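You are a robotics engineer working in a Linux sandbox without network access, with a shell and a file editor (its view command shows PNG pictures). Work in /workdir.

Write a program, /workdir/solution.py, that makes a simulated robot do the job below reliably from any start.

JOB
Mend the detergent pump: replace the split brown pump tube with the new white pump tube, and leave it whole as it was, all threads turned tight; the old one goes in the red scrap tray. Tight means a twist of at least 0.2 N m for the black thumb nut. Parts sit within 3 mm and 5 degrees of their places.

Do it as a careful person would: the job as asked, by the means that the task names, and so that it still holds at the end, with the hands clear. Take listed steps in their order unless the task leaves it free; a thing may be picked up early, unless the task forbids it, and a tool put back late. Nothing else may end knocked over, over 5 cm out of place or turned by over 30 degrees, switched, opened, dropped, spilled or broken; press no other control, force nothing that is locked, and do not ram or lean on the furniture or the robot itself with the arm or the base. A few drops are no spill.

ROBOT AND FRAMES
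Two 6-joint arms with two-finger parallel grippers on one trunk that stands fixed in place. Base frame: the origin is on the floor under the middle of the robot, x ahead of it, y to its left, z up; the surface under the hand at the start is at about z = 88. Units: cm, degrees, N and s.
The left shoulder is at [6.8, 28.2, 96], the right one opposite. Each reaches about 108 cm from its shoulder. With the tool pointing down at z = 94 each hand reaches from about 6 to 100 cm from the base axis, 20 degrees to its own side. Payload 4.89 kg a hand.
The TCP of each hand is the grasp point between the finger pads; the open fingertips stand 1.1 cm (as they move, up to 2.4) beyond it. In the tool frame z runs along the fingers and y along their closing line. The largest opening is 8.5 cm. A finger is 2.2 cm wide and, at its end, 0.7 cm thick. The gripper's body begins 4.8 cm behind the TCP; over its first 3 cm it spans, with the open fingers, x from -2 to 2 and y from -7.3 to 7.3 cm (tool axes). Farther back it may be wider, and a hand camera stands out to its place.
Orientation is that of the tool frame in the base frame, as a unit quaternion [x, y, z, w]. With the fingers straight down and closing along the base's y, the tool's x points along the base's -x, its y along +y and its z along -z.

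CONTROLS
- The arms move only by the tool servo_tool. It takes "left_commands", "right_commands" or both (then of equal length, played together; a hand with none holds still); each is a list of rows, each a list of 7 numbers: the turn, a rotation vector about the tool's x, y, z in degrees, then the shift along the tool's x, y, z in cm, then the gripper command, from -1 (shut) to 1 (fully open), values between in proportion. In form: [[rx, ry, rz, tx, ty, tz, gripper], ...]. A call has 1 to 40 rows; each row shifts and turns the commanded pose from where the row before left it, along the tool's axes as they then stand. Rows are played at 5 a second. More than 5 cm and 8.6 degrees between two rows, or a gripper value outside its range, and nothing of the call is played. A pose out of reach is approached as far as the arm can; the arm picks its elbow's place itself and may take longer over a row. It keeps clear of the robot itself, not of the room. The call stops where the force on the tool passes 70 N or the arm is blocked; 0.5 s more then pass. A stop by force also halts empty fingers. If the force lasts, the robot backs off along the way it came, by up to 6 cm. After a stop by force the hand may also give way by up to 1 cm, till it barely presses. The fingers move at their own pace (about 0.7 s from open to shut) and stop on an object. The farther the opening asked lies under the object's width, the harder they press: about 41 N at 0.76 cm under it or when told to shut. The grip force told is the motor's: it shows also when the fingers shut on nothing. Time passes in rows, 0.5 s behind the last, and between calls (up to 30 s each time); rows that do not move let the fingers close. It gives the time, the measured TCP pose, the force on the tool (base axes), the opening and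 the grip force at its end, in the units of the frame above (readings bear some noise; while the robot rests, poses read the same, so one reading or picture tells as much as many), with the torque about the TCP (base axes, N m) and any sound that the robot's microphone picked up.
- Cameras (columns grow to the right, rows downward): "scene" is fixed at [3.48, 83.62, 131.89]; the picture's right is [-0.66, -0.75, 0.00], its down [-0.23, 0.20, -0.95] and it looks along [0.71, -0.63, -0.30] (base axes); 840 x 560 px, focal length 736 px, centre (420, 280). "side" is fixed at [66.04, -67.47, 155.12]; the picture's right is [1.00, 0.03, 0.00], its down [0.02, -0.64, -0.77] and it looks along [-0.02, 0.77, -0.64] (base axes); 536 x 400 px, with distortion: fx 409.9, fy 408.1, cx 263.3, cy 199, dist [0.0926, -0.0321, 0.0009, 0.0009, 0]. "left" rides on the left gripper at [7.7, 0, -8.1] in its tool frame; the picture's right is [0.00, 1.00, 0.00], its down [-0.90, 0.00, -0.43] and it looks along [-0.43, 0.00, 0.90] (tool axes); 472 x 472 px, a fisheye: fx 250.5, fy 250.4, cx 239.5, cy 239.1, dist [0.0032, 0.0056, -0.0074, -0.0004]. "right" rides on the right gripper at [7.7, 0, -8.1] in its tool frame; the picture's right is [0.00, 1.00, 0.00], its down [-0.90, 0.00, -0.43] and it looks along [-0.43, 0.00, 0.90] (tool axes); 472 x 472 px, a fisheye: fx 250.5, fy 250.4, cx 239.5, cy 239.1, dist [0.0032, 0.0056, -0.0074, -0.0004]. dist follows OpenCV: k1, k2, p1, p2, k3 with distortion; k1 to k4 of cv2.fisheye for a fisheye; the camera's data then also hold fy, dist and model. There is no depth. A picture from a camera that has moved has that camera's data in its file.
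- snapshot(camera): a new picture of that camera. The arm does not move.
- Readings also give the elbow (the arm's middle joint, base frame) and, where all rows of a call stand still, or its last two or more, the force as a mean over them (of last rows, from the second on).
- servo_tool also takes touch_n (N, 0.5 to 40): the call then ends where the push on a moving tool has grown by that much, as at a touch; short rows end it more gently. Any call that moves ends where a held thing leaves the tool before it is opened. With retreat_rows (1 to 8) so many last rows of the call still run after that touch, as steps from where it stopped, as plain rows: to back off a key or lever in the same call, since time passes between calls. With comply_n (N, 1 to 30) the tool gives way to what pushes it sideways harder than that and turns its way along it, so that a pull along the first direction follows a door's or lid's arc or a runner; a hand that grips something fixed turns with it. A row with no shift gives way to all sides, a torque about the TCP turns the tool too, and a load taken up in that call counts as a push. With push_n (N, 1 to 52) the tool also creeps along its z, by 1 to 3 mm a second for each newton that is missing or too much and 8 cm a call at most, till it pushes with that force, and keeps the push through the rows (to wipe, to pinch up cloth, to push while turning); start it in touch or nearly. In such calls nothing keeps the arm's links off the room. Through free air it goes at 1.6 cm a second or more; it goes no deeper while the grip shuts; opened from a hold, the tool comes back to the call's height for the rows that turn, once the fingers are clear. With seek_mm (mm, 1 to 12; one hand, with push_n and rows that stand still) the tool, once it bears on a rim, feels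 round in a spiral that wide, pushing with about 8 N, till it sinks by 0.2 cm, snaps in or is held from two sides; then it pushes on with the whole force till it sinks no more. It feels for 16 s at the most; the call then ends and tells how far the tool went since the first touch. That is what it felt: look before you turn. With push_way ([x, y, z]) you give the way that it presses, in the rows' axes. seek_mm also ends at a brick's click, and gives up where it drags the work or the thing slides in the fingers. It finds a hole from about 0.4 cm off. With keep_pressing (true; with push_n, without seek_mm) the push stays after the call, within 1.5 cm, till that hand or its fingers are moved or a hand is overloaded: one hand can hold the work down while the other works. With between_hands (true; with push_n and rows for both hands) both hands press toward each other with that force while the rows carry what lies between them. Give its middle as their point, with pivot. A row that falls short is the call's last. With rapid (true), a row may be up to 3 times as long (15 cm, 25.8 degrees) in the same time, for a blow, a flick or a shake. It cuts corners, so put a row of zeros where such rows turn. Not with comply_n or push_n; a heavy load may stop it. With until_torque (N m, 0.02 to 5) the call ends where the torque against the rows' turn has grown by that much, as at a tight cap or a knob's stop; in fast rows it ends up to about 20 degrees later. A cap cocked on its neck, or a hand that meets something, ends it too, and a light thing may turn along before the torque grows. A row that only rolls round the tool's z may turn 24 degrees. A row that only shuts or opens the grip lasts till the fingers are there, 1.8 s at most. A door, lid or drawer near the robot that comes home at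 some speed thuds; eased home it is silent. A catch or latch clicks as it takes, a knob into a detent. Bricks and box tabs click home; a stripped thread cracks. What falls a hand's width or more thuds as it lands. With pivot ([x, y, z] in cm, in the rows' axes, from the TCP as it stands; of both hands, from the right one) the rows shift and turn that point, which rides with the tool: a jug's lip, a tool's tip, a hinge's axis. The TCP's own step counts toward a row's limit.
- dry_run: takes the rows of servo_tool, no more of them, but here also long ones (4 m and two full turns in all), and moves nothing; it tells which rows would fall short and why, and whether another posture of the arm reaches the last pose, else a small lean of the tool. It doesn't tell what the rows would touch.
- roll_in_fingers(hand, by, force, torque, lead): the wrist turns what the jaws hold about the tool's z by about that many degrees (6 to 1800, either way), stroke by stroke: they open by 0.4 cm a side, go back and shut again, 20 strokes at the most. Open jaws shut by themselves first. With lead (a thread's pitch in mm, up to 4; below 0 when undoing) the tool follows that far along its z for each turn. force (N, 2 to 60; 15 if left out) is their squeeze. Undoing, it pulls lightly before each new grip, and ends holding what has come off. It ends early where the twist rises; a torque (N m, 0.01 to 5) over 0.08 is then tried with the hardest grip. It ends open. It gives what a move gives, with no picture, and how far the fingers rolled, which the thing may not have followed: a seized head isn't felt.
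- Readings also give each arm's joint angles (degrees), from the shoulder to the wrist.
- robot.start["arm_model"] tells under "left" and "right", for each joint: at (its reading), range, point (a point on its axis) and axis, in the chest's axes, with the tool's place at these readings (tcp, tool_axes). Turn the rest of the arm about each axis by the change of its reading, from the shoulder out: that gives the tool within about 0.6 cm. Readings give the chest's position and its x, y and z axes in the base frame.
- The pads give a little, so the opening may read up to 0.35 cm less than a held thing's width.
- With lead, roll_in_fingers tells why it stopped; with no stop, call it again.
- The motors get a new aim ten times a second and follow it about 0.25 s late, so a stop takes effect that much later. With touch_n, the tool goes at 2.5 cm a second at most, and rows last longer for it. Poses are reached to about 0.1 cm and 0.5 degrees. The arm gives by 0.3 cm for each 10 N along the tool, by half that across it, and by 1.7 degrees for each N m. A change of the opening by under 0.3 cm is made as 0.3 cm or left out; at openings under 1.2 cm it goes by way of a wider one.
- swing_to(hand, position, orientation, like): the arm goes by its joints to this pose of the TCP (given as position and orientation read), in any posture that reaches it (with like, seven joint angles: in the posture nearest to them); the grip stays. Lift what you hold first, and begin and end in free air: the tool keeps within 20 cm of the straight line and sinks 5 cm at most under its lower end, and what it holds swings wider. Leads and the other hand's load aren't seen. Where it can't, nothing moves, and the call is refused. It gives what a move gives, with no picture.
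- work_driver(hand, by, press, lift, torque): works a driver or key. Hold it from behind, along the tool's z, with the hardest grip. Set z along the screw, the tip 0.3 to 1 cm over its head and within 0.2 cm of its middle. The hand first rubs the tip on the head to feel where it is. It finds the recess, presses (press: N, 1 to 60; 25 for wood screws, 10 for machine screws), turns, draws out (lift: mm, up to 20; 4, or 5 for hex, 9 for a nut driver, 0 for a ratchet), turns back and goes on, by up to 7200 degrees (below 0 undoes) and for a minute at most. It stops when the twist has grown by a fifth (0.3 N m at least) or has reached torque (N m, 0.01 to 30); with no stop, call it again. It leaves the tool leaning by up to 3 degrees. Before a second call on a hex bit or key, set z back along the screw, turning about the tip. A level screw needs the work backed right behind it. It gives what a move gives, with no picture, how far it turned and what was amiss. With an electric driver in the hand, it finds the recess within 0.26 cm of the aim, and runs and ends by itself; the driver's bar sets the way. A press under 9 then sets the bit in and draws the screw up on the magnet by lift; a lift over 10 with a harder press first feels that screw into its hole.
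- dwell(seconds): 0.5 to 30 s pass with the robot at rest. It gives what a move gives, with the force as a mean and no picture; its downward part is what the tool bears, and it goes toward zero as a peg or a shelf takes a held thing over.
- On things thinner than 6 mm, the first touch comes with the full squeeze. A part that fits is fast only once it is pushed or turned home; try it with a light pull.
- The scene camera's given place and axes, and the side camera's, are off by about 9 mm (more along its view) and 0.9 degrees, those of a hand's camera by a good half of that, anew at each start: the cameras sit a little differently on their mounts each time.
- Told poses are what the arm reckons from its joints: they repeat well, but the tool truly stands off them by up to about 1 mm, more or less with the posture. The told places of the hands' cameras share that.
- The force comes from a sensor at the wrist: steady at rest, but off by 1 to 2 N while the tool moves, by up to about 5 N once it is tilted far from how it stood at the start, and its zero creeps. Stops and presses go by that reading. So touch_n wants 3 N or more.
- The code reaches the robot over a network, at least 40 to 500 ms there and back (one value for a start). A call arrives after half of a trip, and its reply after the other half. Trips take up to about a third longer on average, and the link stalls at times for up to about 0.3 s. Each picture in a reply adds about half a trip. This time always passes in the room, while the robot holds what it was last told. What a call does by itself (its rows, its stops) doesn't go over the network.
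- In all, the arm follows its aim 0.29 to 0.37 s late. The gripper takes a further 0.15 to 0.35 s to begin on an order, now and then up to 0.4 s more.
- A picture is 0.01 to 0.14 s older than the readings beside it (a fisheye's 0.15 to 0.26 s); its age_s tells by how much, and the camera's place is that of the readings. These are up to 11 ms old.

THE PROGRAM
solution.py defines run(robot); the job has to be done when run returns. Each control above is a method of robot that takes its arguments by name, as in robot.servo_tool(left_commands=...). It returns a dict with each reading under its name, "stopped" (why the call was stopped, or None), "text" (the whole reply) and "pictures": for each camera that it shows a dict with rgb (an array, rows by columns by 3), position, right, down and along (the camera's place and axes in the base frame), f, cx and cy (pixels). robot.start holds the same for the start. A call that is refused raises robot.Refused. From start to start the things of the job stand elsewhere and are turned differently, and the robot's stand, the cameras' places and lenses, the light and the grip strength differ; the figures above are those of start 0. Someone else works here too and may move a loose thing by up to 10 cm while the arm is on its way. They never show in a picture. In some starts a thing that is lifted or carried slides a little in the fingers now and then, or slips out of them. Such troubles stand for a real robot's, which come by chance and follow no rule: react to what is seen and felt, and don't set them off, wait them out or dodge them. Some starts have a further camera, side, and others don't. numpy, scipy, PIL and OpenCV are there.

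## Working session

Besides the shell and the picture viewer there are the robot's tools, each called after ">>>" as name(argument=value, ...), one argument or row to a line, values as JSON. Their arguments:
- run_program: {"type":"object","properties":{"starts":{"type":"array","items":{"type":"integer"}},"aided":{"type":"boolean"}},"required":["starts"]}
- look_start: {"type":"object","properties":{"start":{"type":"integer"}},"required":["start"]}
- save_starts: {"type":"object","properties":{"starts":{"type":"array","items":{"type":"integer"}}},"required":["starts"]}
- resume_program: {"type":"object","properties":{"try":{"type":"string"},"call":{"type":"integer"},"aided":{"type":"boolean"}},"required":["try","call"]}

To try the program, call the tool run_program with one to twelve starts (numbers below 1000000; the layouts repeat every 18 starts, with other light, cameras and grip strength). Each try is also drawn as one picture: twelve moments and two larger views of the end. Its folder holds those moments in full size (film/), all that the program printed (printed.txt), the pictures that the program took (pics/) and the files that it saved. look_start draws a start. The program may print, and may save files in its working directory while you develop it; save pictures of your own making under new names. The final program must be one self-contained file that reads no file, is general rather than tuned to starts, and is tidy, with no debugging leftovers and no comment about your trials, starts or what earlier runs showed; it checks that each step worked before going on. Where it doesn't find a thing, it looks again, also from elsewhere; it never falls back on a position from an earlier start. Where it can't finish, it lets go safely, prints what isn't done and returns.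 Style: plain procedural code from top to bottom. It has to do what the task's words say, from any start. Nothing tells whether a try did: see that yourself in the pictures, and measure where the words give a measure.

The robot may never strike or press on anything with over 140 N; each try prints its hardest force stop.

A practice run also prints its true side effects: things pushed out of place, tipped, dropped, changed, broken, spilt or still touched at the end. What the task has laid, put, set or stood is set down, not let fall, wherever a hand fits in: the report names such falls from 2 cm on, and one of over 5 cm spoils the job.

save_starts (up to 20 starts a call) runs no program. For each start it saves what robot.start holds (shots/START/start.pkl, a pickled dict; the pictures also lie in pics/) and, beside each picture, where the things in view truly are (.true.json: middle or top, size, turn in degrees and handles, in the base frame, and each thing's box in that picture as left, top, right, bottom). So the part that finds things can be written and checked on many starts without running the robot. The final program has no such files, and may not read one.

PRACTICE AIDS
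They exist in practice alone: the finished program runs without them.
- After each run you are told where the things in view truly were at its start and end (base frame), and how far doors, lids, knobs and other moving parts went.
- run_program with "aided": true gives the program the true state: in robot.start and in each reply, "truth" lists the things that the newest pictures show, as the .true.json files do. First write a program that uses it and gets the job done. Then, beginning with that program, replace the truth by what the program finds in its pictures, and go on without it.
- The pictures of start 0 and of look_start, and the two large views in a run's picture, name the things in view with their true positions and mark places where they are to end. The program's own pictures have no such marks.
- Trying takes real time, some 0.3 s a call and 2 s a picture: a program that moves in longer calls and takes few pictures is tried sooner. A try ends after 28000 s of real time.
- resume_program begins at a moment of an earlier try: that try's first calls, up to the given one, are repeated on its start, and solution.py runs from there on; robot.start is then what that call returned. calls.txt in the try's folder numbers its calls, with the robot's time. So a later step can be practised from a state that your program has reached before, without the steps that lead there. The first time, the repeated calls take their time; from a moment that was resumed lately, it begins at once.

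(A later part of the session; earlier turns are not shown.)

>>> run_program(
  starts=[11,15,16,22,25,26,27,30],
  aided=true,
)

```text
start 11: the program ran to its end; ended at 1715 s after 566 calls; force stops 0; side effects: none; picture: runs/028_start11/film.png
truly, at the start (base frame, cm): detergent pump middle [67.0, 10.1, 92.5], turned -140.0 degrees; new white pump tube middle [70.4, 37.6, 90.5], turned 121.0 degrees; pump rotor middle [68.4, 8.4, 94.8], turned -140.0 degrees; clear pump cover middle [68.4, 8.4, 96.3], turned -140.0 degrees; black thumb nut middle [72.4, 11.7, 96.3], turned -140.0 degrees; black thumb nut middle [64.4, 5.1, 96.3], turned -140.0 degrees; split brown pump tube middle [67.5, 9.4, 94.9], turned -140.0 degrees; red scrap tray top [77.4, -21.7, 88.4], turned -75.0 degrees; red scrap tray middle [77.4, -21.7, 89.4], turned -75.0 degrees; spares board middle [75.6, 33.7, 88.4], turned -104.0 degrees
truly, at the end (base frame, cm): detergent pump middle [66.9, 10.1, 92.5], turned -141.0 degrees; new white pump tube middle [70.4, 37.6, 90.5], turned 121.0 degrees; pump rotor middle [68.3, 8.4, 94.8], turned -141.0 degrees; clear pump cover middle [68.3, 8.4, 96.3], turned -141.0 degrees; black thumb nut middle [72.4, 11.7, 96.3], turned 57.0 degrees; black thumb nut middle [64.3, 5.1, 96.3], turned -112.0 degrees; split brown pump tube middle [67.5, 9.4, 94.9], turned -141.0 degrees; red scrap tray top [77.4, -21.7, 88.4], turned -75.0 degrees; fork drawer middle [54.6, 34.3, 73.7], slid to 0.0 (shut 0.0, open 36.8); hardness meter middle [69.7, -57.3, 88.9], turned -93.0 degrees; spares board middle [75.6, 33.7, 88.4], turned -104.0 degrees; hardness meter power button middle [69.3, -65.4, 90.2], slid to -0.0 (shut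 0.0, open 0.4)
truly, parts that move: fork drawer slides from 0 (shut) to 368 (open) mm: 0 at the start, 0 to 0 on the way, 0 at the end; hardness meter power button slides from 0 (shut) to 4 (open) mm: -0 at the start, -0 to -0 on the way, -0 at the end; probe thermometer power button slides from 0 (shut) to 4 (open) mm: -0 at the start, -0 to -0 on the way, -0 at the end; spoon drawer slides from 0 (shut) to 368 (open) mm: 0 at the start, 0 to 0 on the way, 0 at the end
Not done: x.

start 15: the program ran to its end; ended at 2049 s after 632 calls; force stops 0; side effects: none; picture: runs/028_start15/film.png
truly, at the start (base frame, cm): detergent pump middle [69.5, 15.0, 92.5], turned -69.0 degrees; new white pump tube middle [72.2, 49.8, 90.3], turned 123.0 degrees; pump rotor middle [71.6, 15.8, 94.8], turned -69.0 degrees; clear pump cover middle [71.6, 15.8, 96.3], turned -69.0 degrees; black thumb nut middle [69.7, 20.6, 96.3], turned -69.0 degrees; black thumb nut middle [73.4, 10.9, 96.3], turned -69.0 degrees; split brown pump tube middle [70.3, 15.3, 94.9], turned -69.0 degrees; red scrap tray top [78.4, -18.9, 88.4], turned -67.0 degrees; spares board middle [77.2, 43.3, 88.4], turned -80.0 degrees; fork drawer middle [59.6, 44.3, 73.7], slid to 0.0 (shut 0.0, open 36.8)
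truly, at the end (base frame, cm): detergent pump middle [69.5, 15.0, 92.5], turned -69.0 degrees; new white pump tube middle [72.2, 49.8, 90.3], turned 123.0 degrees; pump rotor middle [71.5, 15.8, 94.8], turned -69.0 degrees; clear pump cover middle [71.5, 15.8, 96.3], turned -69.0 degrees; black thumb nut middle [69.7, 20.6, 96.3], turned -81.0 degrees; black thumb nut middle [73.4, 10.9, 96.3], turned 97.0 degrees; split brown pump tube middle [70.3, 15.3, 94.9], turned -69.0 degrees; red scrap tray top [78.4, -18.9, 88.4], turned -67.0 degrees; fork drawer middle [59.6, 44.3, 73.7], slid to 0.0 (shut 0.0, open 36.8); test kit drawer middle [59.5, -54.2, 73.8], slid to 0.0 (shut 0.0, open 36.8); hardness meter middle [74.7, -47.3, 88.9], turned -93.0 degrees; hardness meter power button middle [74.3, -55.4, 90.2], slid to -0.0 (shut 0.0, open 0.4)
truly, parts that move: fork drawer slides from 0 (shut) to 368 (open) mm: 0 at the start, 0 to 0 on the way, 0 at the end; hardness meter power button slides from 0 (shut) to 4 (open) mm: -0 at the start, -0 to -0 on the way, -0 at the end; probe thermometer power button slides from 0 (shut) to 4 (open) mm: -0 at the start, -0 to -0 on the way, -0 at the end; test kit drawer slides from 0 (shut) to 368 (open) mm: 0 at the start, 0 to 0 on the way, 0 at the end; spoon drawer slides from 0 (shut) to 368 (open) mm: 0 at the start, 0 to 0 on the way, 0 at the end
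Not done: x.

start 16: the program ran to its end; ended at 1512 s after 501 calls; force stops 0; side effects: none; picture: runs/028_start16/film.png
truly, at the start (base frame, cm): detergent pump middle [77.1, 12.6, 92.5], turned -122.0 degrees; new white pump tube middle [70.5, 30.2, 90.5], turned -176.0 degrees; pump rotor middle [79.0, 11.4, 94.8], turned -122.0 degrees; clear pump cover middle [79.0, 11.4, 96.3], turned -122.0 degrees; black thumb nut middle [81.7, 15.8, 96.3], turned -122.0 degrees; black thumb nut middle [76.2, 7.0, 96.3], turned -122.0 degrees; split brown pump tube middle [77.8, 12.1, 94.9], turned -122.0 degrees; red scrap tray top [68.0, -32.3, 88.4], turned -100.0 degrees; red scrap tray middle [68.0, -32.3, 89.4], turned -100.0 degrees
truly, at the end (base frame, cm): detergent pump middle [77.0, 12.6, 92.5], turned -122.0 degrees; new white pump tube middle [70.5, 30.2, 90.5], turned -176.0 degrees; pump rotor middle [78.9, 11.4, 94.8], turned -122.0 degrees; clear pump cover middle [78.9, 11.4, 96.3], turned -122.0 degrees; black thumb nut middle [81.7, 15.8, 96.3], turned 144.0 degrees; black thumb nut middle [76.1, 7.0, 96.3], turned -162.0 degrees; split brown pump tube middle [77.8, 12.1, 94.9], turned -122.0 degrees; red scrap tray top [68.0, -32.3, 88.4], turned -100.0 degrees; red scrap tray middle [68.0, -32.3, 89.4], turned -100.0 degrees; fork drawer middle [54.6, 34.3, 73.7], slid to 0.0 (shut 0.0, open 36.8); spares board middle [71.9, 35.6, 88.4], turned -86.0 degrees; hardness meter middle [69.7, -57.3, 88.9], turned -93.0 degrees
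truly, parts that move: fork drawer slides from 0 (shut) to 368 (open) mm: 0 at the start, 0 to 0 on the way, 0 at the end; hardness meter power button slides from 0 (shut) to 4 (open) mm: -0 at the start, -0 to -0 on the way, -0 at the end; probe thermometer power button slides from 0 (shut) to 4 (open) mm: -0 at the start, -0 to -0 on the way, -0 at the end; spoon drawer slides from 0 (shut) to 368 (open) mm: 0 at the start, 0 to 0 on the way, 0 at the end
Not done: x.

start 22: the program ran to its end; ended at 1646 s after 534 calls; force stops 0; side effects: none; picture: runs/028_start22/film.png
truly, at the start (base frame, cm): detergent pump middle [74.3, 26.4, 92.5], turned -102.0 degrees; new white pump tube middle [81.7, 50.0, 90.4], turned 171.0 degrees; pump rotor middle [76.4, 26.0, 94.8], turned -102.0 degrees; clear pump cover middle [76.4, 26.0, 96.3], turned -102.0 degrees; black thumb nut middle [77.5, 31.1, 96.3], turned -102.0 degrees; black thumb nut middle [75.3, 20.9, 96.3], turned -102.0 degrees; split brown pump tube middle [75.1, 26.2, 94.9], turned -102.0 degrees; red scrap tray top [74.4, -7.3, 88.4], turned -66.0 degrees; spares board middle [73.7, 47.9, 88.4], turned -79.0 degrees; red scrap tray middle [74.4, -7.3, 89.4], turned -66.0 degrees; fork drawer middle [54.6, 49.3, 73.7], slid to 0.0 (shut 0.0, open 36.8); spoon drawer middle [54.6, 0.0, 73.7], slid to 0.0 (shut 0.0, open 36.8)
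truly, at the end (base frame, cm): detergent pump middle [74.2, 26.4, 92.5], turned -102.0 degrees; new white pump tube middle [81.7, 50.0, 90.4], turned 171.0 degrees; pump rotor middle [76.3, 26.0, 94.8], turned -101.0 degrees; clear pump cover middle [76.4, 26.0, 96.3], turned -102.0 degrees; black thumb nut middle [77.4, 31.1, 96.3], turned -3.0 degrees; black thumb nut middle [75.3, 20.9, 96.3], turned -139.0 degrees; split brown pump tube middle [75.0, 26.2, 94.9], turned -100.0 degrees; red scrap tray top [74.4, -7.3, 88.4], turned -66.0 degrees; hardness meter middle [69.7, -42.3, 88.9], turned -93.0 degrees; hardness meter power button middle [69.3, -50.4, 90.2], slid to -0.0 (shut 0.0, open 0.4); test kit drawer middle [54.5, -49.2, 73.8], slid to 0.0 (shut 0.0, open 36.8); fork drawer middle [54.6, 49.3, 73.7], slid to 0.0 (shut 0.0, open 36.8); spares board middle [73.7, 47.9, 88.4], turned -79.0 degrees
truly, parts that move: fork drawer slides from 0 (shut) to 368 (open) mm: 0 at the start, 0 to 0 on the way, 0 at the end; spoon drawer slides from 0 (shut) to 368 (open) mm: 0 at the start, 0 to 0 on the way, 0 at the end; hardness meter power button slides from 0 (shut) to 4 (open) mm: -0 at the start, -0 to -0 on the way, -0 at the end; probe thermometer power button slides from 0 (shut) to 4 (open) mm: -0 at the start, -0 to -0 on the way, -0 at the end; test kit drawer slides from 0 (shut) to 368 (open) mm: 0 at the start, 0 to 0 on the way, 0 at the end
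Not done: x.

start 25: the program ran to its end; ended at 2142 s after 639 calls; force stops 0; side effects: none; picture: runs/028_start25/film.png
truly, at the start (base frame, cm): detergent pump middle [63.1, 25.4, 92.5], turned -33.0 degrees; new white pump tube middle [67.5, 43.0, 90.2], turned 96.0 degrees; pump rotor middle [64.3, 27.2, 94.8], turned -33.0 degrees; clear pump cover middle [64.3, 27.2, 96.3], turned -33.0 degrees; black thumb nut middle [59.9, 30.0, 96.3], turned -33.0 degrees; black thumb nut middle [68.6, 24.4, 96.3], turned -33.0 degrees; split brown pump tube middle [63.5, 26.1, 94.9], turned -33.0 degrees; red scrap tray top [64.5, -19.5, 88.4], turned -118.0 degrees; spares board middle [72.5, 50.7, 88.4], turned -84.0 degrees
truly, at the end (base frame, cm): detergent pump middle [63.0, 25.4, 92.5], turned -33.0 degrees; new white pump tube middle [67.5, 43.0, 90.2], turned 96.0 degrees; pump rotor middle [64.2, 27.2, 94.8], turned -33.0 degrees; clear pump cover middle [64.2, 27.2, 96.3], turned -33.0 degrees; black thumb nut middle [59.8, 30.0, 96.3], turned -49.0 degrees; black thumb nut middle [68.6, 24.4, 96.3], turned -146.0 degrees; split brown pump tube middle [63.5, 26.1, 94.9], turned -32.0 degrees; red scrap tray top [64.5, -19.5, 88.4], turned -118.0 degrees; hardness meter middle [64.7, -42.3, 88.9], turned -93.0 degrees; hardness meter power button middle [64.3, -50.4, 90.2], slid to -0.0 (shut 0.0, open 0.4); test kit drawer middle [49.5, -49.2, 73.8], slid to 0.0 (shut 0.0, open 36.8); fork drawer middle [49.6, 49.3, 73.7], slid to 0.0 (shut 0.0, open 36.8); red scrap tray middle [64.5, -19.5, 89.4], turned -118.0 degrees; probe thermometer middle [72.7, -42.3, 88.9], turned -86.0 degrees; probe thermometer power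 button middle [73.2, -50.4, 90.2], slid to -0.0 (shut 0.0, open 0.4); spares board middle [72.5, 50.7, 88.4], turned -84.0 degrees
truly, parts that move: fork drawer slides from 0 (shut) to 368 (open) mm: 0 at the start, 0 to 0 on the way, 0 at the end; hardness meter power button slides from 0 (shut) to 4 (open) mm: -0 at the start, -0 to -0 on the way, -0 at the end; probe thermometer power button slides from 0 (shut) to 4 (open) mm: -0 at the start, -0 to -0 on the way, -0 at the end; spoon drawer slides from 0 (shut) to 368 (open) mm: 0 at the start, 0 to 0 on the way, 0 at the end; test kit drawer slides from 0 (shut) to 368 (open) mm: 0 at the start, 0 to 0 on the way, 0 at the end
Not done: x.

start 26: the program ran to its end; ended at 1547 s after 556 calls; force stops 0; side effects: none; picture: runs/028_start26/film.png
truly, at the start (base frame, cm): detergent pump middle [79.7, 26.8, 92.5], turned -67.0 degrees; new white pump tube middle [81.7, 47.5, 90.5], turned 173.0 degrees; pump rotor middle [81.7, 27.6, 94.8], turned -67.0 degrees; clear pump cover middle [81.7, 27.6, 96.3], turned -67.0 degrees; black thumb nut middle [79.7, 32.4, 96.3], turned -67.0 degrees; black thumb nut middle [83.7, 22.8, 96.3], turned -67.0 degrees; split brown pump tube middle [80.5, 27.1, 94.9], turned -67.0 degrees; red scrap tray top [76.6, -13.8, 88.4], turned -110.0 degrees
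truly, at the end (base frame, cm): detergent pump middle [79.6, 26.7, 92.5], turned -67.0 degrees; new white pump tube middle [81.7, 47.5, 90.5], turned 173.0 degrees; pump rotor middle [81.7, 27.6, 94.8], turned -67.0 degrees; clear pump cover middle [81.7, 27.6, 96.3], turned -67.0 degrees; black thumb nut middle [79.7, 32.4, 96.3], turned 99.0 degrees; black thumb nut middle [83.7, 22.8, 96.3], turned 54.0 degrees; split brown pump tube middle [80.5, 27.1, 94.9], turned -67.0 degrees; red scrap tray top [76.6, -13.8, 88.4], turned -110.0 degrees; test kit drawer middle [59.5, -49.2, 73.8], slid to 0.0 (shut 0.0, open 36.8); fork drawer middle [59.6, 49.3, 73.7], slid to 0.0 (shut 0.0, open 36.8); hardness meter middle [74.7, -42.3, 88.9], turned -93.0 degrees; hardness meter power button middle [74.3, -50.4, 90.2], slid to -0.0 (shut 0.0, open 0.4)
truly, parts that move: fork drawer slides from 0 (shut) to 368 (open) mm: 0 at the start, 0 to 0 on the way, 0 at the end; hardness meter power button slides from 0 (shut) to 4 (open) mm: -0 at the start, -0 to -0 on the way, -0 at the end; probe thermometer power button slides from 0 (shut) to 4 (open) mm: -0 at the start, -0 to -0 on the way, -0 at the end; test kit drawer slides from 0 (shut) to 368 (open) mm: 0 at the start, 0 to 0 on the way, 0 at the end; spoon drawer slides from 0 (shut) to 368 (open) mm: 0 at the start, 0 to 0 on the way, 0 at the end
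Not done: x.

start 27: the program ran to its end; ended at 1170 s after 429 calls; force stops 0; side effects: none; picture: runs/028_start27/film.png
truly, at the start (base frame, cm): detergent pump middle [73.1, 4.7, 92.5], turned -31.0 degrees; new white pump tube middle [81.8, 34.9, 90.2], turned -64.0 degrees; pump rotor middle [74.2, 6.6, 94.8], turned -31.0 degrees; clear pump cover middle [74.2, 6.6, 96.3], turned -31.0 degrees; black thumb nut middle [69.8, 9.2, 96.3], turned -31.0 degrees; black thumb nut middle [78.7, 3.9, 96.3], turned -31.0 degrees; split brown pump tube middle [73.6, 5.4, 94.9], turned -31.0 degrees; red scrap tray top [77.0, -34.3, 88.4], turned -124.0 degrees; red scrap tray middle [77.0, -34.3, 89.4], turned -124.0 degrees; spares board middle [75.1, 26.1, 88.4], turned -91.0 degrees; spoon drawer middle [59.6, -20.0, 73.7], slid to 0.0 (shut 0.0, open 36.8)
truly, at the end (base frame, cm): detergent pump middle [73.1, 4.7, 92.5], turned -30.0 degrees; new white pump tube middle [81.8, 34.9, 90.2], turned -64.0 degrees; pump rotor middle [74.2, 6.6, 94.8], turned -30.0 degrees; clear pump cover middle [74.2, 6.6, 96.3], turned -30.0 degrees; black thumb nut middle [69.7, 9.2, 96.3], turned -36.0 degrees; black thumb nut middle [78.7, 4.0, 96.3], turned 102.0 degrees; split brown pump tube middle [73.5, 5.5, 94.9], turned -30.0 degrees; red scrap tray top [77.0, -34.3, 88.4], turned -124.0 degrees; fork drawer middle [59.6, 29.3, 73.7], slid to 0.0 (shut 0.0, open 36.8)
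truly, parts that move: spoon drawer slides from 0 (shut) to 368 (open) mm: 0 at the start, 0 to 0 on the way, 0 at the end; fork drawer slides from 0 (shut) to 368 (open) mm: 0 at the start, 0 to 0 on the way, 0 at the end; hardness meter power button slides from 0 (shut) to 4 (open) mm: -0 at the start, -0 to -0 on the way, -0 at the end; probe thermometer power button slides from 0 (shut) to 4 (open) mm: -0 at the start, -0 to -0 on the way, -0 at the end
Not done: x.

start 30: the program ran to its end; ended at 2064 s after 649 calls; force stops 0; side effects: none; picture: runs/028_start30/film.png
truly, at the start (base frame, cm): detergent pump middle [73.7, 22.5, 92.5], turned -89.0 degrees; new white pump tube middle [75.7, 40.6, 90.5], turned 130.0 degrees; pump rotor middle [75.9, 22.6, 94.8], turned -89.0 degrees; clear pump cover middle [75.9, 22.6, 96.3], turned -89.0 degrees; black thumb nut middle [75.8, 27.8, 96.3], turned -89.0 degrees; black thumb nut middle [75.9, 17.4, 96.3], turned -89.0 degrees; split brown pump tube middle [74.5, 22.5, 94.9], turned -89.0 degrees; red scrap tray top [81.1, -19.4, 88.4], turned -105.0 degrees
truly, at the end (base frame, cm): detergent pump middle [73.7, 22.4, 92.5], turned -90.0 degrees; new white pump tube middle [75.7, 40.6, 90.5], turned 130.0 degrees; pump rotor middle [75.9, 22.5, 94.8], turned -89.0 degrees; clear pump cover middle [75.9, 22.4, 96.3], turned -90.0 degrees; black thumb nut middle [75.9, 27.7, 96.3], turned -47.0 degrees; black thumb nut middle [75.9, 17.3, 96.3], turned -57.0 degrees; split brown pump tube middle [74.6, 22.4, 94.9], turned -90.0 degrees; red scrap tray top [81.1, -19.4, 88.4], turned -105.0 degrees; fork drawer middle [59.6, 39.3, 73.7], slid to 0.0 (shut 0.0, open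 36.8)
truly, parts that move: fork drawer slides from 0 (shut) to 368 (open) mm: 0 at the start, 0 to 0 on the way, 0 at the end; hardness meter power button slides from 0 (shut) to 4 (open) mm: -0 at the start, -0 to -0 on the way, -0 at the end; probe thermometer power button slides from 0 (shut) to 4 (open) mm: -0 at the start, -0 to -0 on the way, -0 at the end; test kit drawer slides from 0 (shut) to 368 (open) mm: 0 at the start, 0 to 0 on the way, 0 at the end; spoon drawer slides from 0 (shut) to 368 (open) mm: 0 at the start, 0 to 0 on the way, 0 at the end
Not done: x.
```

```bash
cd /workdir; cat dev/mk.sh; wc -l src/*.py; dev/mk.sh; ls; cat src/10_frames.py src/20_shapes.py
```

```text
#!/bin/bash
cd /workdir; cat src/*.py "$@" > solution.py; python -c "import ast;ast.parse(open('solution.py').read())"; python -m pyflakes solution.py 2>/dev/null; wc -l solution.py
   84 src/10_frames.py
  188 src/20_shapes.py
  246 src/30_seeing.py
  131 src/40_motion.py
  235 src/50_finding.py
  219 src/60_handling.py
  109 src/65_astray.py
   56 src/70_job.py
 1268 total
1268 solution.py
dev
pics
runs
shots
solution.py
src
start0
"""Mend the detergent pump: take it apart, change the tube, put it together again.

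Lengths are in cm and angles in degrees; a pose is a 4 x 4 matrix. Every part has its frame at the
middle of its underside (the pump and the tubes: on the shaft's axis), with y toward the tube's bow.
"""
from functools import cache
from types import SimpleNamespace

import cv2
import numpy as np
from numpy.linalg import inv, norm
from scipy.optimize import least_squares
from scipy.spatial.transform import Rotation

COUNTER = 88.0
SIDES = {'left': 1, 'right': -1}


class Trouble(Exception):
    """A step that can't be done."""


class Lost(Exception):
    """The part in work has slipped out, or isn't where it should be."""


# ---------------------------------------------------------------- poses

def frame(place=(0, 0, 0), turn=(0, 0, 0)):
    pose = np.eye(4)
    pose[:3, :3] = Rotation.from_rotvec(turn, degrees=True).as_matrix()
    pose[:3, 3] = place
    return pose


def level(place, yaw):
    return frame(place, (0, 0, yaw))


def raised(pose, by):
    return frame((0, 0, by)) @ pose


def at_height(pose, z):
    return raised(pose, z - pose[2, 3])


def carry(pose, points):
    return points @ pose[:3, :3].T + pose[:3, 3]


def turn_of(pose):
    return Rotation.from_matrix(pose[:3, :3]).as_rotvec(degrees=True)


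def yaw_of(pose):
    return np.degrees(np.arctan2(pose[1, 0] - pose[0, 1], pose[0, 0] + pose[1, 1]))


def tilt_of(pose):
    return np.degrees(np.arccos(np.clip(pose[2, 2], -1, 1)))


def wrapped(angle):
    return (angle + 180) % 360 - 180


def apart(a, b):
    """Level distance between two poses."""
    return norm(a[:2, 3] - b[:2, 3])


def near(a, b, distance, angle):
    return norm(a[:3, 3] - b[:3, 3]) < distance and norm(turn_of(inv(a) @ b)) < angle


DOWN = frame(turn=(0, 180, 0))


def tool_at(place, yaw, pitch=0):
    """The tool pointing down; at yaw 0 its camera is on the robot's side of the fingers."""
    return level(place, yaw) @ DOWN @ frame(turn=(0, pitch, 0))


# ---------------------------------------------------------------- shapes of the things
# A piece is a pair: samples of its edges (point, direction, radius of the rounding, whose sign
# picks the side) and a function that is below zero inside it.

def samples(points, directions, rounding):
    edges = np.c_[points, directions, np.full(len(points), float(rounding))]
    return np.r_[edges, edges * [1, 1, 1, 1, 1, 1, -1]] if rounding else edges


def line(a, b, rounding=0):
    run = np.subtract(b, a, dtype=float)
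    count = int(norm(run) / 0.4) + 1
    shares = (np.arange(count)[:, None] + 0.5) / count
    return samples(a + shares * run, np.tile(run / norm(run), (count, 1)), rounding)


def arc(x, y, z, radius, span=360, rounding=0):
    count = int(np.radians(span) * (radius / 0.4 + 1))
    a = np.radians(span) * (np.arange(count) + 0.5) / count
    return samples(np.c_[x + radius * np.cos(a), y + radius * np.sin(a), z + 0 * a],
                   np.c_[-np.sin(a), np.cos(a), 0 * a], rounding)


def u_line(radius, end, z, rounding=0):
    legs = [line((x, end, z), (x, 0, z), rounding) for x in (-radius, radius)]
    return np.concatenate([arc(0, 0, z, radius, 180, rounding), *legs])


def u_radius(p):
    return np.hypot(p[..., 0], np.maximum(p[..., 1], 0))


def block(xs, ys, zs, rounding=0):
    ends = np.sort([xs, ys, zs], axis=1) + [rounding, -rounding]
    corners = np.array(list(np.ndindex(2, 2, 2)))
    edges = [line(ends[range(3), a], ends[range(3), b], rounding)
             for a in corners for b in corners if (b - a).sum() == 1 == abs(b - a).sum()]

    def depth(p):
        out = abs(p - ends.mean(1)) - np.ptp(ends, axis=1) / 2
        return norm(np.maximum(out, 0), axis=-1) + np.minimum(out.max(-1), 0) - rounding
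    return np.concatenate(edges), depth


def peg(x, radius, low, high):
    edges = np.r_[arc(x, 0, low, radius), arc(x, 0, high, radius), line((x, 0, low), (x, 0, high), radius)]
    return edges, lambda p: np.maximum.reduce([np.hypot(p[..., 0] - x, p[..., 1]) - radius, low - p[..., 2], p[..., 2] - high])


def u_wall(inner, outer, end, low, high):
    edges = np.concatenate([u_line(r, end, z) for r in (inner, outer) for z in (low, high)])
    return edges, lambda p: np.maximum.reduce([inner - u_radius(p), u_radius(p) - outer, end - p[..., 1], low - p[..., 2], p[..., 2] - high])


def u_hose(radius, end, z, thickness):
    return u_line(radius, end, z, thickness), lambda p: np.maximum(np.hypot(u_radius(p) - radius, p[..., 2] - z) - thickness, end - p[..., 1])


def circles(z, radius, *xs):
    """Rings that show but hide nothing."""
    return np.concatenate([arc(x, 0, z, radius) for x in xs]), None


def ribs(radius, low, high):
    return np.concatenate([line((x, y, low), (x, y, high)) for x, y in arc(0, 0, 0, radius)[:, :2]]), None


def plain(piece):
    """A piece whose edges don't show."""
    return piece[0][:0], piece[1]


def hollow(piece, inside):
    return piece[0], lambda p: np.maximum(piece[1](p), -inside[1](p))


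def across(point, patch, width, *axes):
    """Ways to pinch a part at this point, give or take the patch: along the axis, or else along any level one."""
    return [(point, patch, np.multiply(axis, sign), width) for axis in axes or arc(0, 0, 0, 2.2, 180)[:, 3:6] for sign in (-1, 1)]


def thing(pieces, colour, spots, **facts):
    edges, spots = np.concatenate([edges for edges, _ in pieces]), np.array(spots, float)
    return SimpleNamespace(edges=edges, solids=[solid for _, solid in pieces if solid], colour=colour, spots=spots,
                           points=np.r_[edges[abs(edges[:, 6]) < 0.6, :3], spots], **facts)


def tube(colour):
    return thing([u_hose(3.0, -4.72, 0.56, 0.54), block((-3.98, 3.98), (-6.13, -4.72), (0, 1.23)),
                  block((-1.09, 1.09), (-6.08, -4.92), (1.0, 3.44), 0.15)],
                 colour, [*u_line(3.0, -4.5, 0.6)[::4, :3], (-0.5, -5.5, 3.3), (0.5, -5.5, 3.3)],
                 least_match=0.6, least_colour=0.35, repeat=360, middle=(0, -2, 0), room=7,
                 seat=frame((0, 0, 5.2)), way_in=[(-0.12, 2.6), (-0.12, 1.4), (0.05, 1.4), (0.05, -0.5)],
                 grip=(0, -5.5, 3.85), width=1.2, tilts=range(0, 181, 15),
                 pinches=across((0, -5.5, 2.6), (0.4, 0, 0.4), 1.2, (0, 1, 0)) + across((0, -5.5, 2.6), (0, 0.2, 0.4), 2.2, (1, 0, 0))
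                 + across((0, -5.4, 0.6), (1, 0, 0.2), 1.4, (0, 1, 0))
                 + across((-3, -2, 0.56), (0, 1.5, 0), 1.1, (1, 0, 0)) + across((3, -2, 0.56), (0, 1.5, 0), 1.1, (1, 0, 0)))


def nut(x):
    return thing([peg(0, 1.31, 0.43, 1.5), peg(0, 0.83, 0, 0.43), circles(1.5, 0.34, 0), circles(0, 0.34, 0), ribs(1.31, 0.55, 1.4)],
                 'black', arc(0, 0, 1.0, 0.85)[::2, :3],
                 least_match=0.52, least_colour=0, repeat=0, middle=(0, 0, 0), room=3.5,
                 seat=frame((x, 0, 7.6)), way_in=[(0, 1.4), (0, -0.5)], grip=(0, 0, 2.65), width=2.6, tilts=range(0, 181, 30),
                 pinches=across((0, 0, 0.95), (0, 0, 0.3), 2.6) + across((0, 0, 0.75), (0.4, 0.4, 0), 1.5, (0, 0, 1)))


COLOURS = {  # ranges of hue, saturation and value; wide, as glare pales every colour
    'blue': [((95, 30, 50), (118, 255, 255))],
    'red': [((0, 45, 60), (10, 255, 255)), ((170, 45, 60), (180, 255, 255))],
    'brown': [((8, 35, 35), (26, 255, 255))],
    'yellow': [((21, 35, 70), (40, 255, 255))],
    'black': [((0, 0, 0), (180, 255, 115))],
    'white': [((0, 0, 90), (180, 45, 255))],
    'clear': [((0, 0, 60), (180, 110, 255))],
}
# spots: points that have the thing's colour. least_match, least_colour: what a picture must bear out.
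# repeat: the turn after which it looks the same (0: round). middle, room: the disc it needs on the counter.
# seat: its place in the pump. way_in: (y, z) points that lead to it. grip, width: where the fingers take it.
# tilts, pinches: how it may lie after a fall, and where it can be taken then.
THINGS = {
    'pump': thing([block((-6.58, 6.58), (-9.97, 5.57), (0.23, 5.2), 0.5), u_wall(3.65, 4.4, -4.6, 5.2, 7.2),
                   plain(peg(0, 0.35, 5.2, 7.6))]
                  + [piece for s in (-1, 1) for piece in (peg(5.2 * s, 0.83, 5.2, 7.2), peg(5.2 * s, 0.29, 7.2, 9.0),
                                                          block((0.83 * s, 2.0 * s), (-7.08, -6.16), (5.2, 6.0)))],
                  'blue', [(x, -9, 5) for x in (-5.5, -2, 2, 5.5)] + [(x, y, z) for x in (-6, 6) for y, z in ((-7, 5), (-9, 2), (-2, 2), (5, 2))],
                  least_match=0.52, least_colour=0.2, repeat=360, middle=(0, -2.2, 0), room=15),
    'tray': thing([hollow(block((-7.5, 7.5), (-8.5, 8.5), (0, 2.8), 0.3), block((-6.8, 6.8), (-7.8, 7.8), (0.4, 9)))],
                  'red', arc(0, 0, 1.5, 5.5)[::8, :3],
                  least_match=0.55, least_colour=0.4, repeat=180, middle=(0, 0, 0), room=11.5),
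    'old tube': tube('brown'),
    'new tube': tube('white'),
    'rotor': thing([peg(0, 0.94, 0, 3.2), circles(3.2, 0.41, 0), block((-3.3, 3.3), (-0.76, 0.76), (1.3, 1.6)),
                    peg(-1.65, 0.68, 0.05, 1.25), peg(1.65, 0.68, 0.05, 1.25)],
                   'yellow', [(x, 0, 1.5) for x in (-2.8, -2.3, 2.3, 2.8)] + [(0, y, 2.8) for y in (-0.6, 0.6)],
                   least_match=0.6, least_colour=0.3, repeat=180, middle=(0, 0, 0), room=4,
                   seat=frame((0, 0, 5.2)), way_in=[(0, 3), (0, -0.5)], grip=(0, 0, 3.7), width=1.9, tilts=range(0, 181, 20),
                   pinches=across((0, 0, 2.6), (0, 0, 0.3), 1.9) + across((0, 0, 1.45), (0, 0.4, 0), 6.6, (1, 0, 0))
                   + across((0, 0, 1.6), (0.6, 0.6, 0), 3.2, (0, 0, 1))
                   + across((-1.8, 0, 0.8), (0.4, 0.4, 0), 1.55, (0, 0, 1)) + across((1.8, 0, 0.8), (0.4, 0.4, 0), 1.55, (0, 0, 1))),
    'cover': thing([block((-6.4, 6.4), (-4.6, 4.6), (0, 0.4)), circles(0.4, 0.33, -5.2, 5.2), circles(2.2, 1.58, 0),
                    plain(peg(0, 1.55, 0.4, 2.15))],
                   'clear', arc(0, 0, 0.4, 3.5)[::4, :3],
                   least_match=0.5, least_colour=0, repeat=180, middle=(0, 0, 0), room=8.3,
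                   seat=frame((0, 0, 7.2)), way_in=[(0, 2.4), (0, -0.5)], grip=(0, 0, 2.95), width=3.2, tilts=range(0, 61, 12),
                   pinches=across((0, 0, 1.5), (0, 0, 0.3), 3.2)),
    'first nut': nut(5.2),
    'second nut': nut(-5.2),
}


def placed(scene, pose):
    """A scene is a list of (thing, pose) pairs; this one moved as a whole."""
    return [(thing, pose @ offset) for thing, offset in scene]


def clearance(points, scene):
    """How near the points come to the counter or the scene; below zero inside them."""
    depths = [depth(carry(inv(pose), points)).min() for thing, pose in scene for depth in thing.solids]
    return min([points[:, 2].min() - COUNTER, *depths])


def relief(scene, centre):
    """A function that tells how far points near this centre can come straight down, with a little to spare all round."""
    plan = centre[:2] + 0.2 * (np.indices((141, 141)).T - 70)
    tops = np.zeros(plan.shape[:2], np.float32)
    for height in np.arange(0, 13, 0.15):
        for thing, pose in scene:
            local = carry(inv(pose), np.dstack([plan, 0 * tops + COUNTER + height]))
            tops[np.min([depth(local) for depth in thing.solids], axis=0) < 0.12] = height
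    return lambda points: (points[:, 2] - COUNTER - sample(tops, (points[None, :, :2] - plan[0, 0]) / 0.2)).min()


def fingertip(opening):
    """How far the fingertips stand beyond the TCP."""
    return 2.35 - 1.3 * (opening / 8.5) ** 3


@cache
def hand_points(opening):
    """Points that fill the fingers, the gripper's body and its camera, in the tool's frame."""
    profile = [(0, 0), (0.35, 0), (0.7, 0), (1.0, 1), (1.35, 1.2), *((out, 2.3 + 0.7 * out) for out in np.arange(1.7, 4, 0.4))]
    fingers = [(x, side * (opening / 2 + out), fingertip(opening) - back - more)
               for x in np.linspace(-1.1, 1.1, 5) for side in (-1, 1) for out, back in profile for more in np.arange(0, 2.5, 0.4)]
    body = [(x, y, z) for x in np.arange(-4.5, 10, 1.4) for y in np.arange(-4.2, 4.3, 1.4) for z in (-7, -10, -14, -18, -22)]
    return np.array(fingers + body)
```

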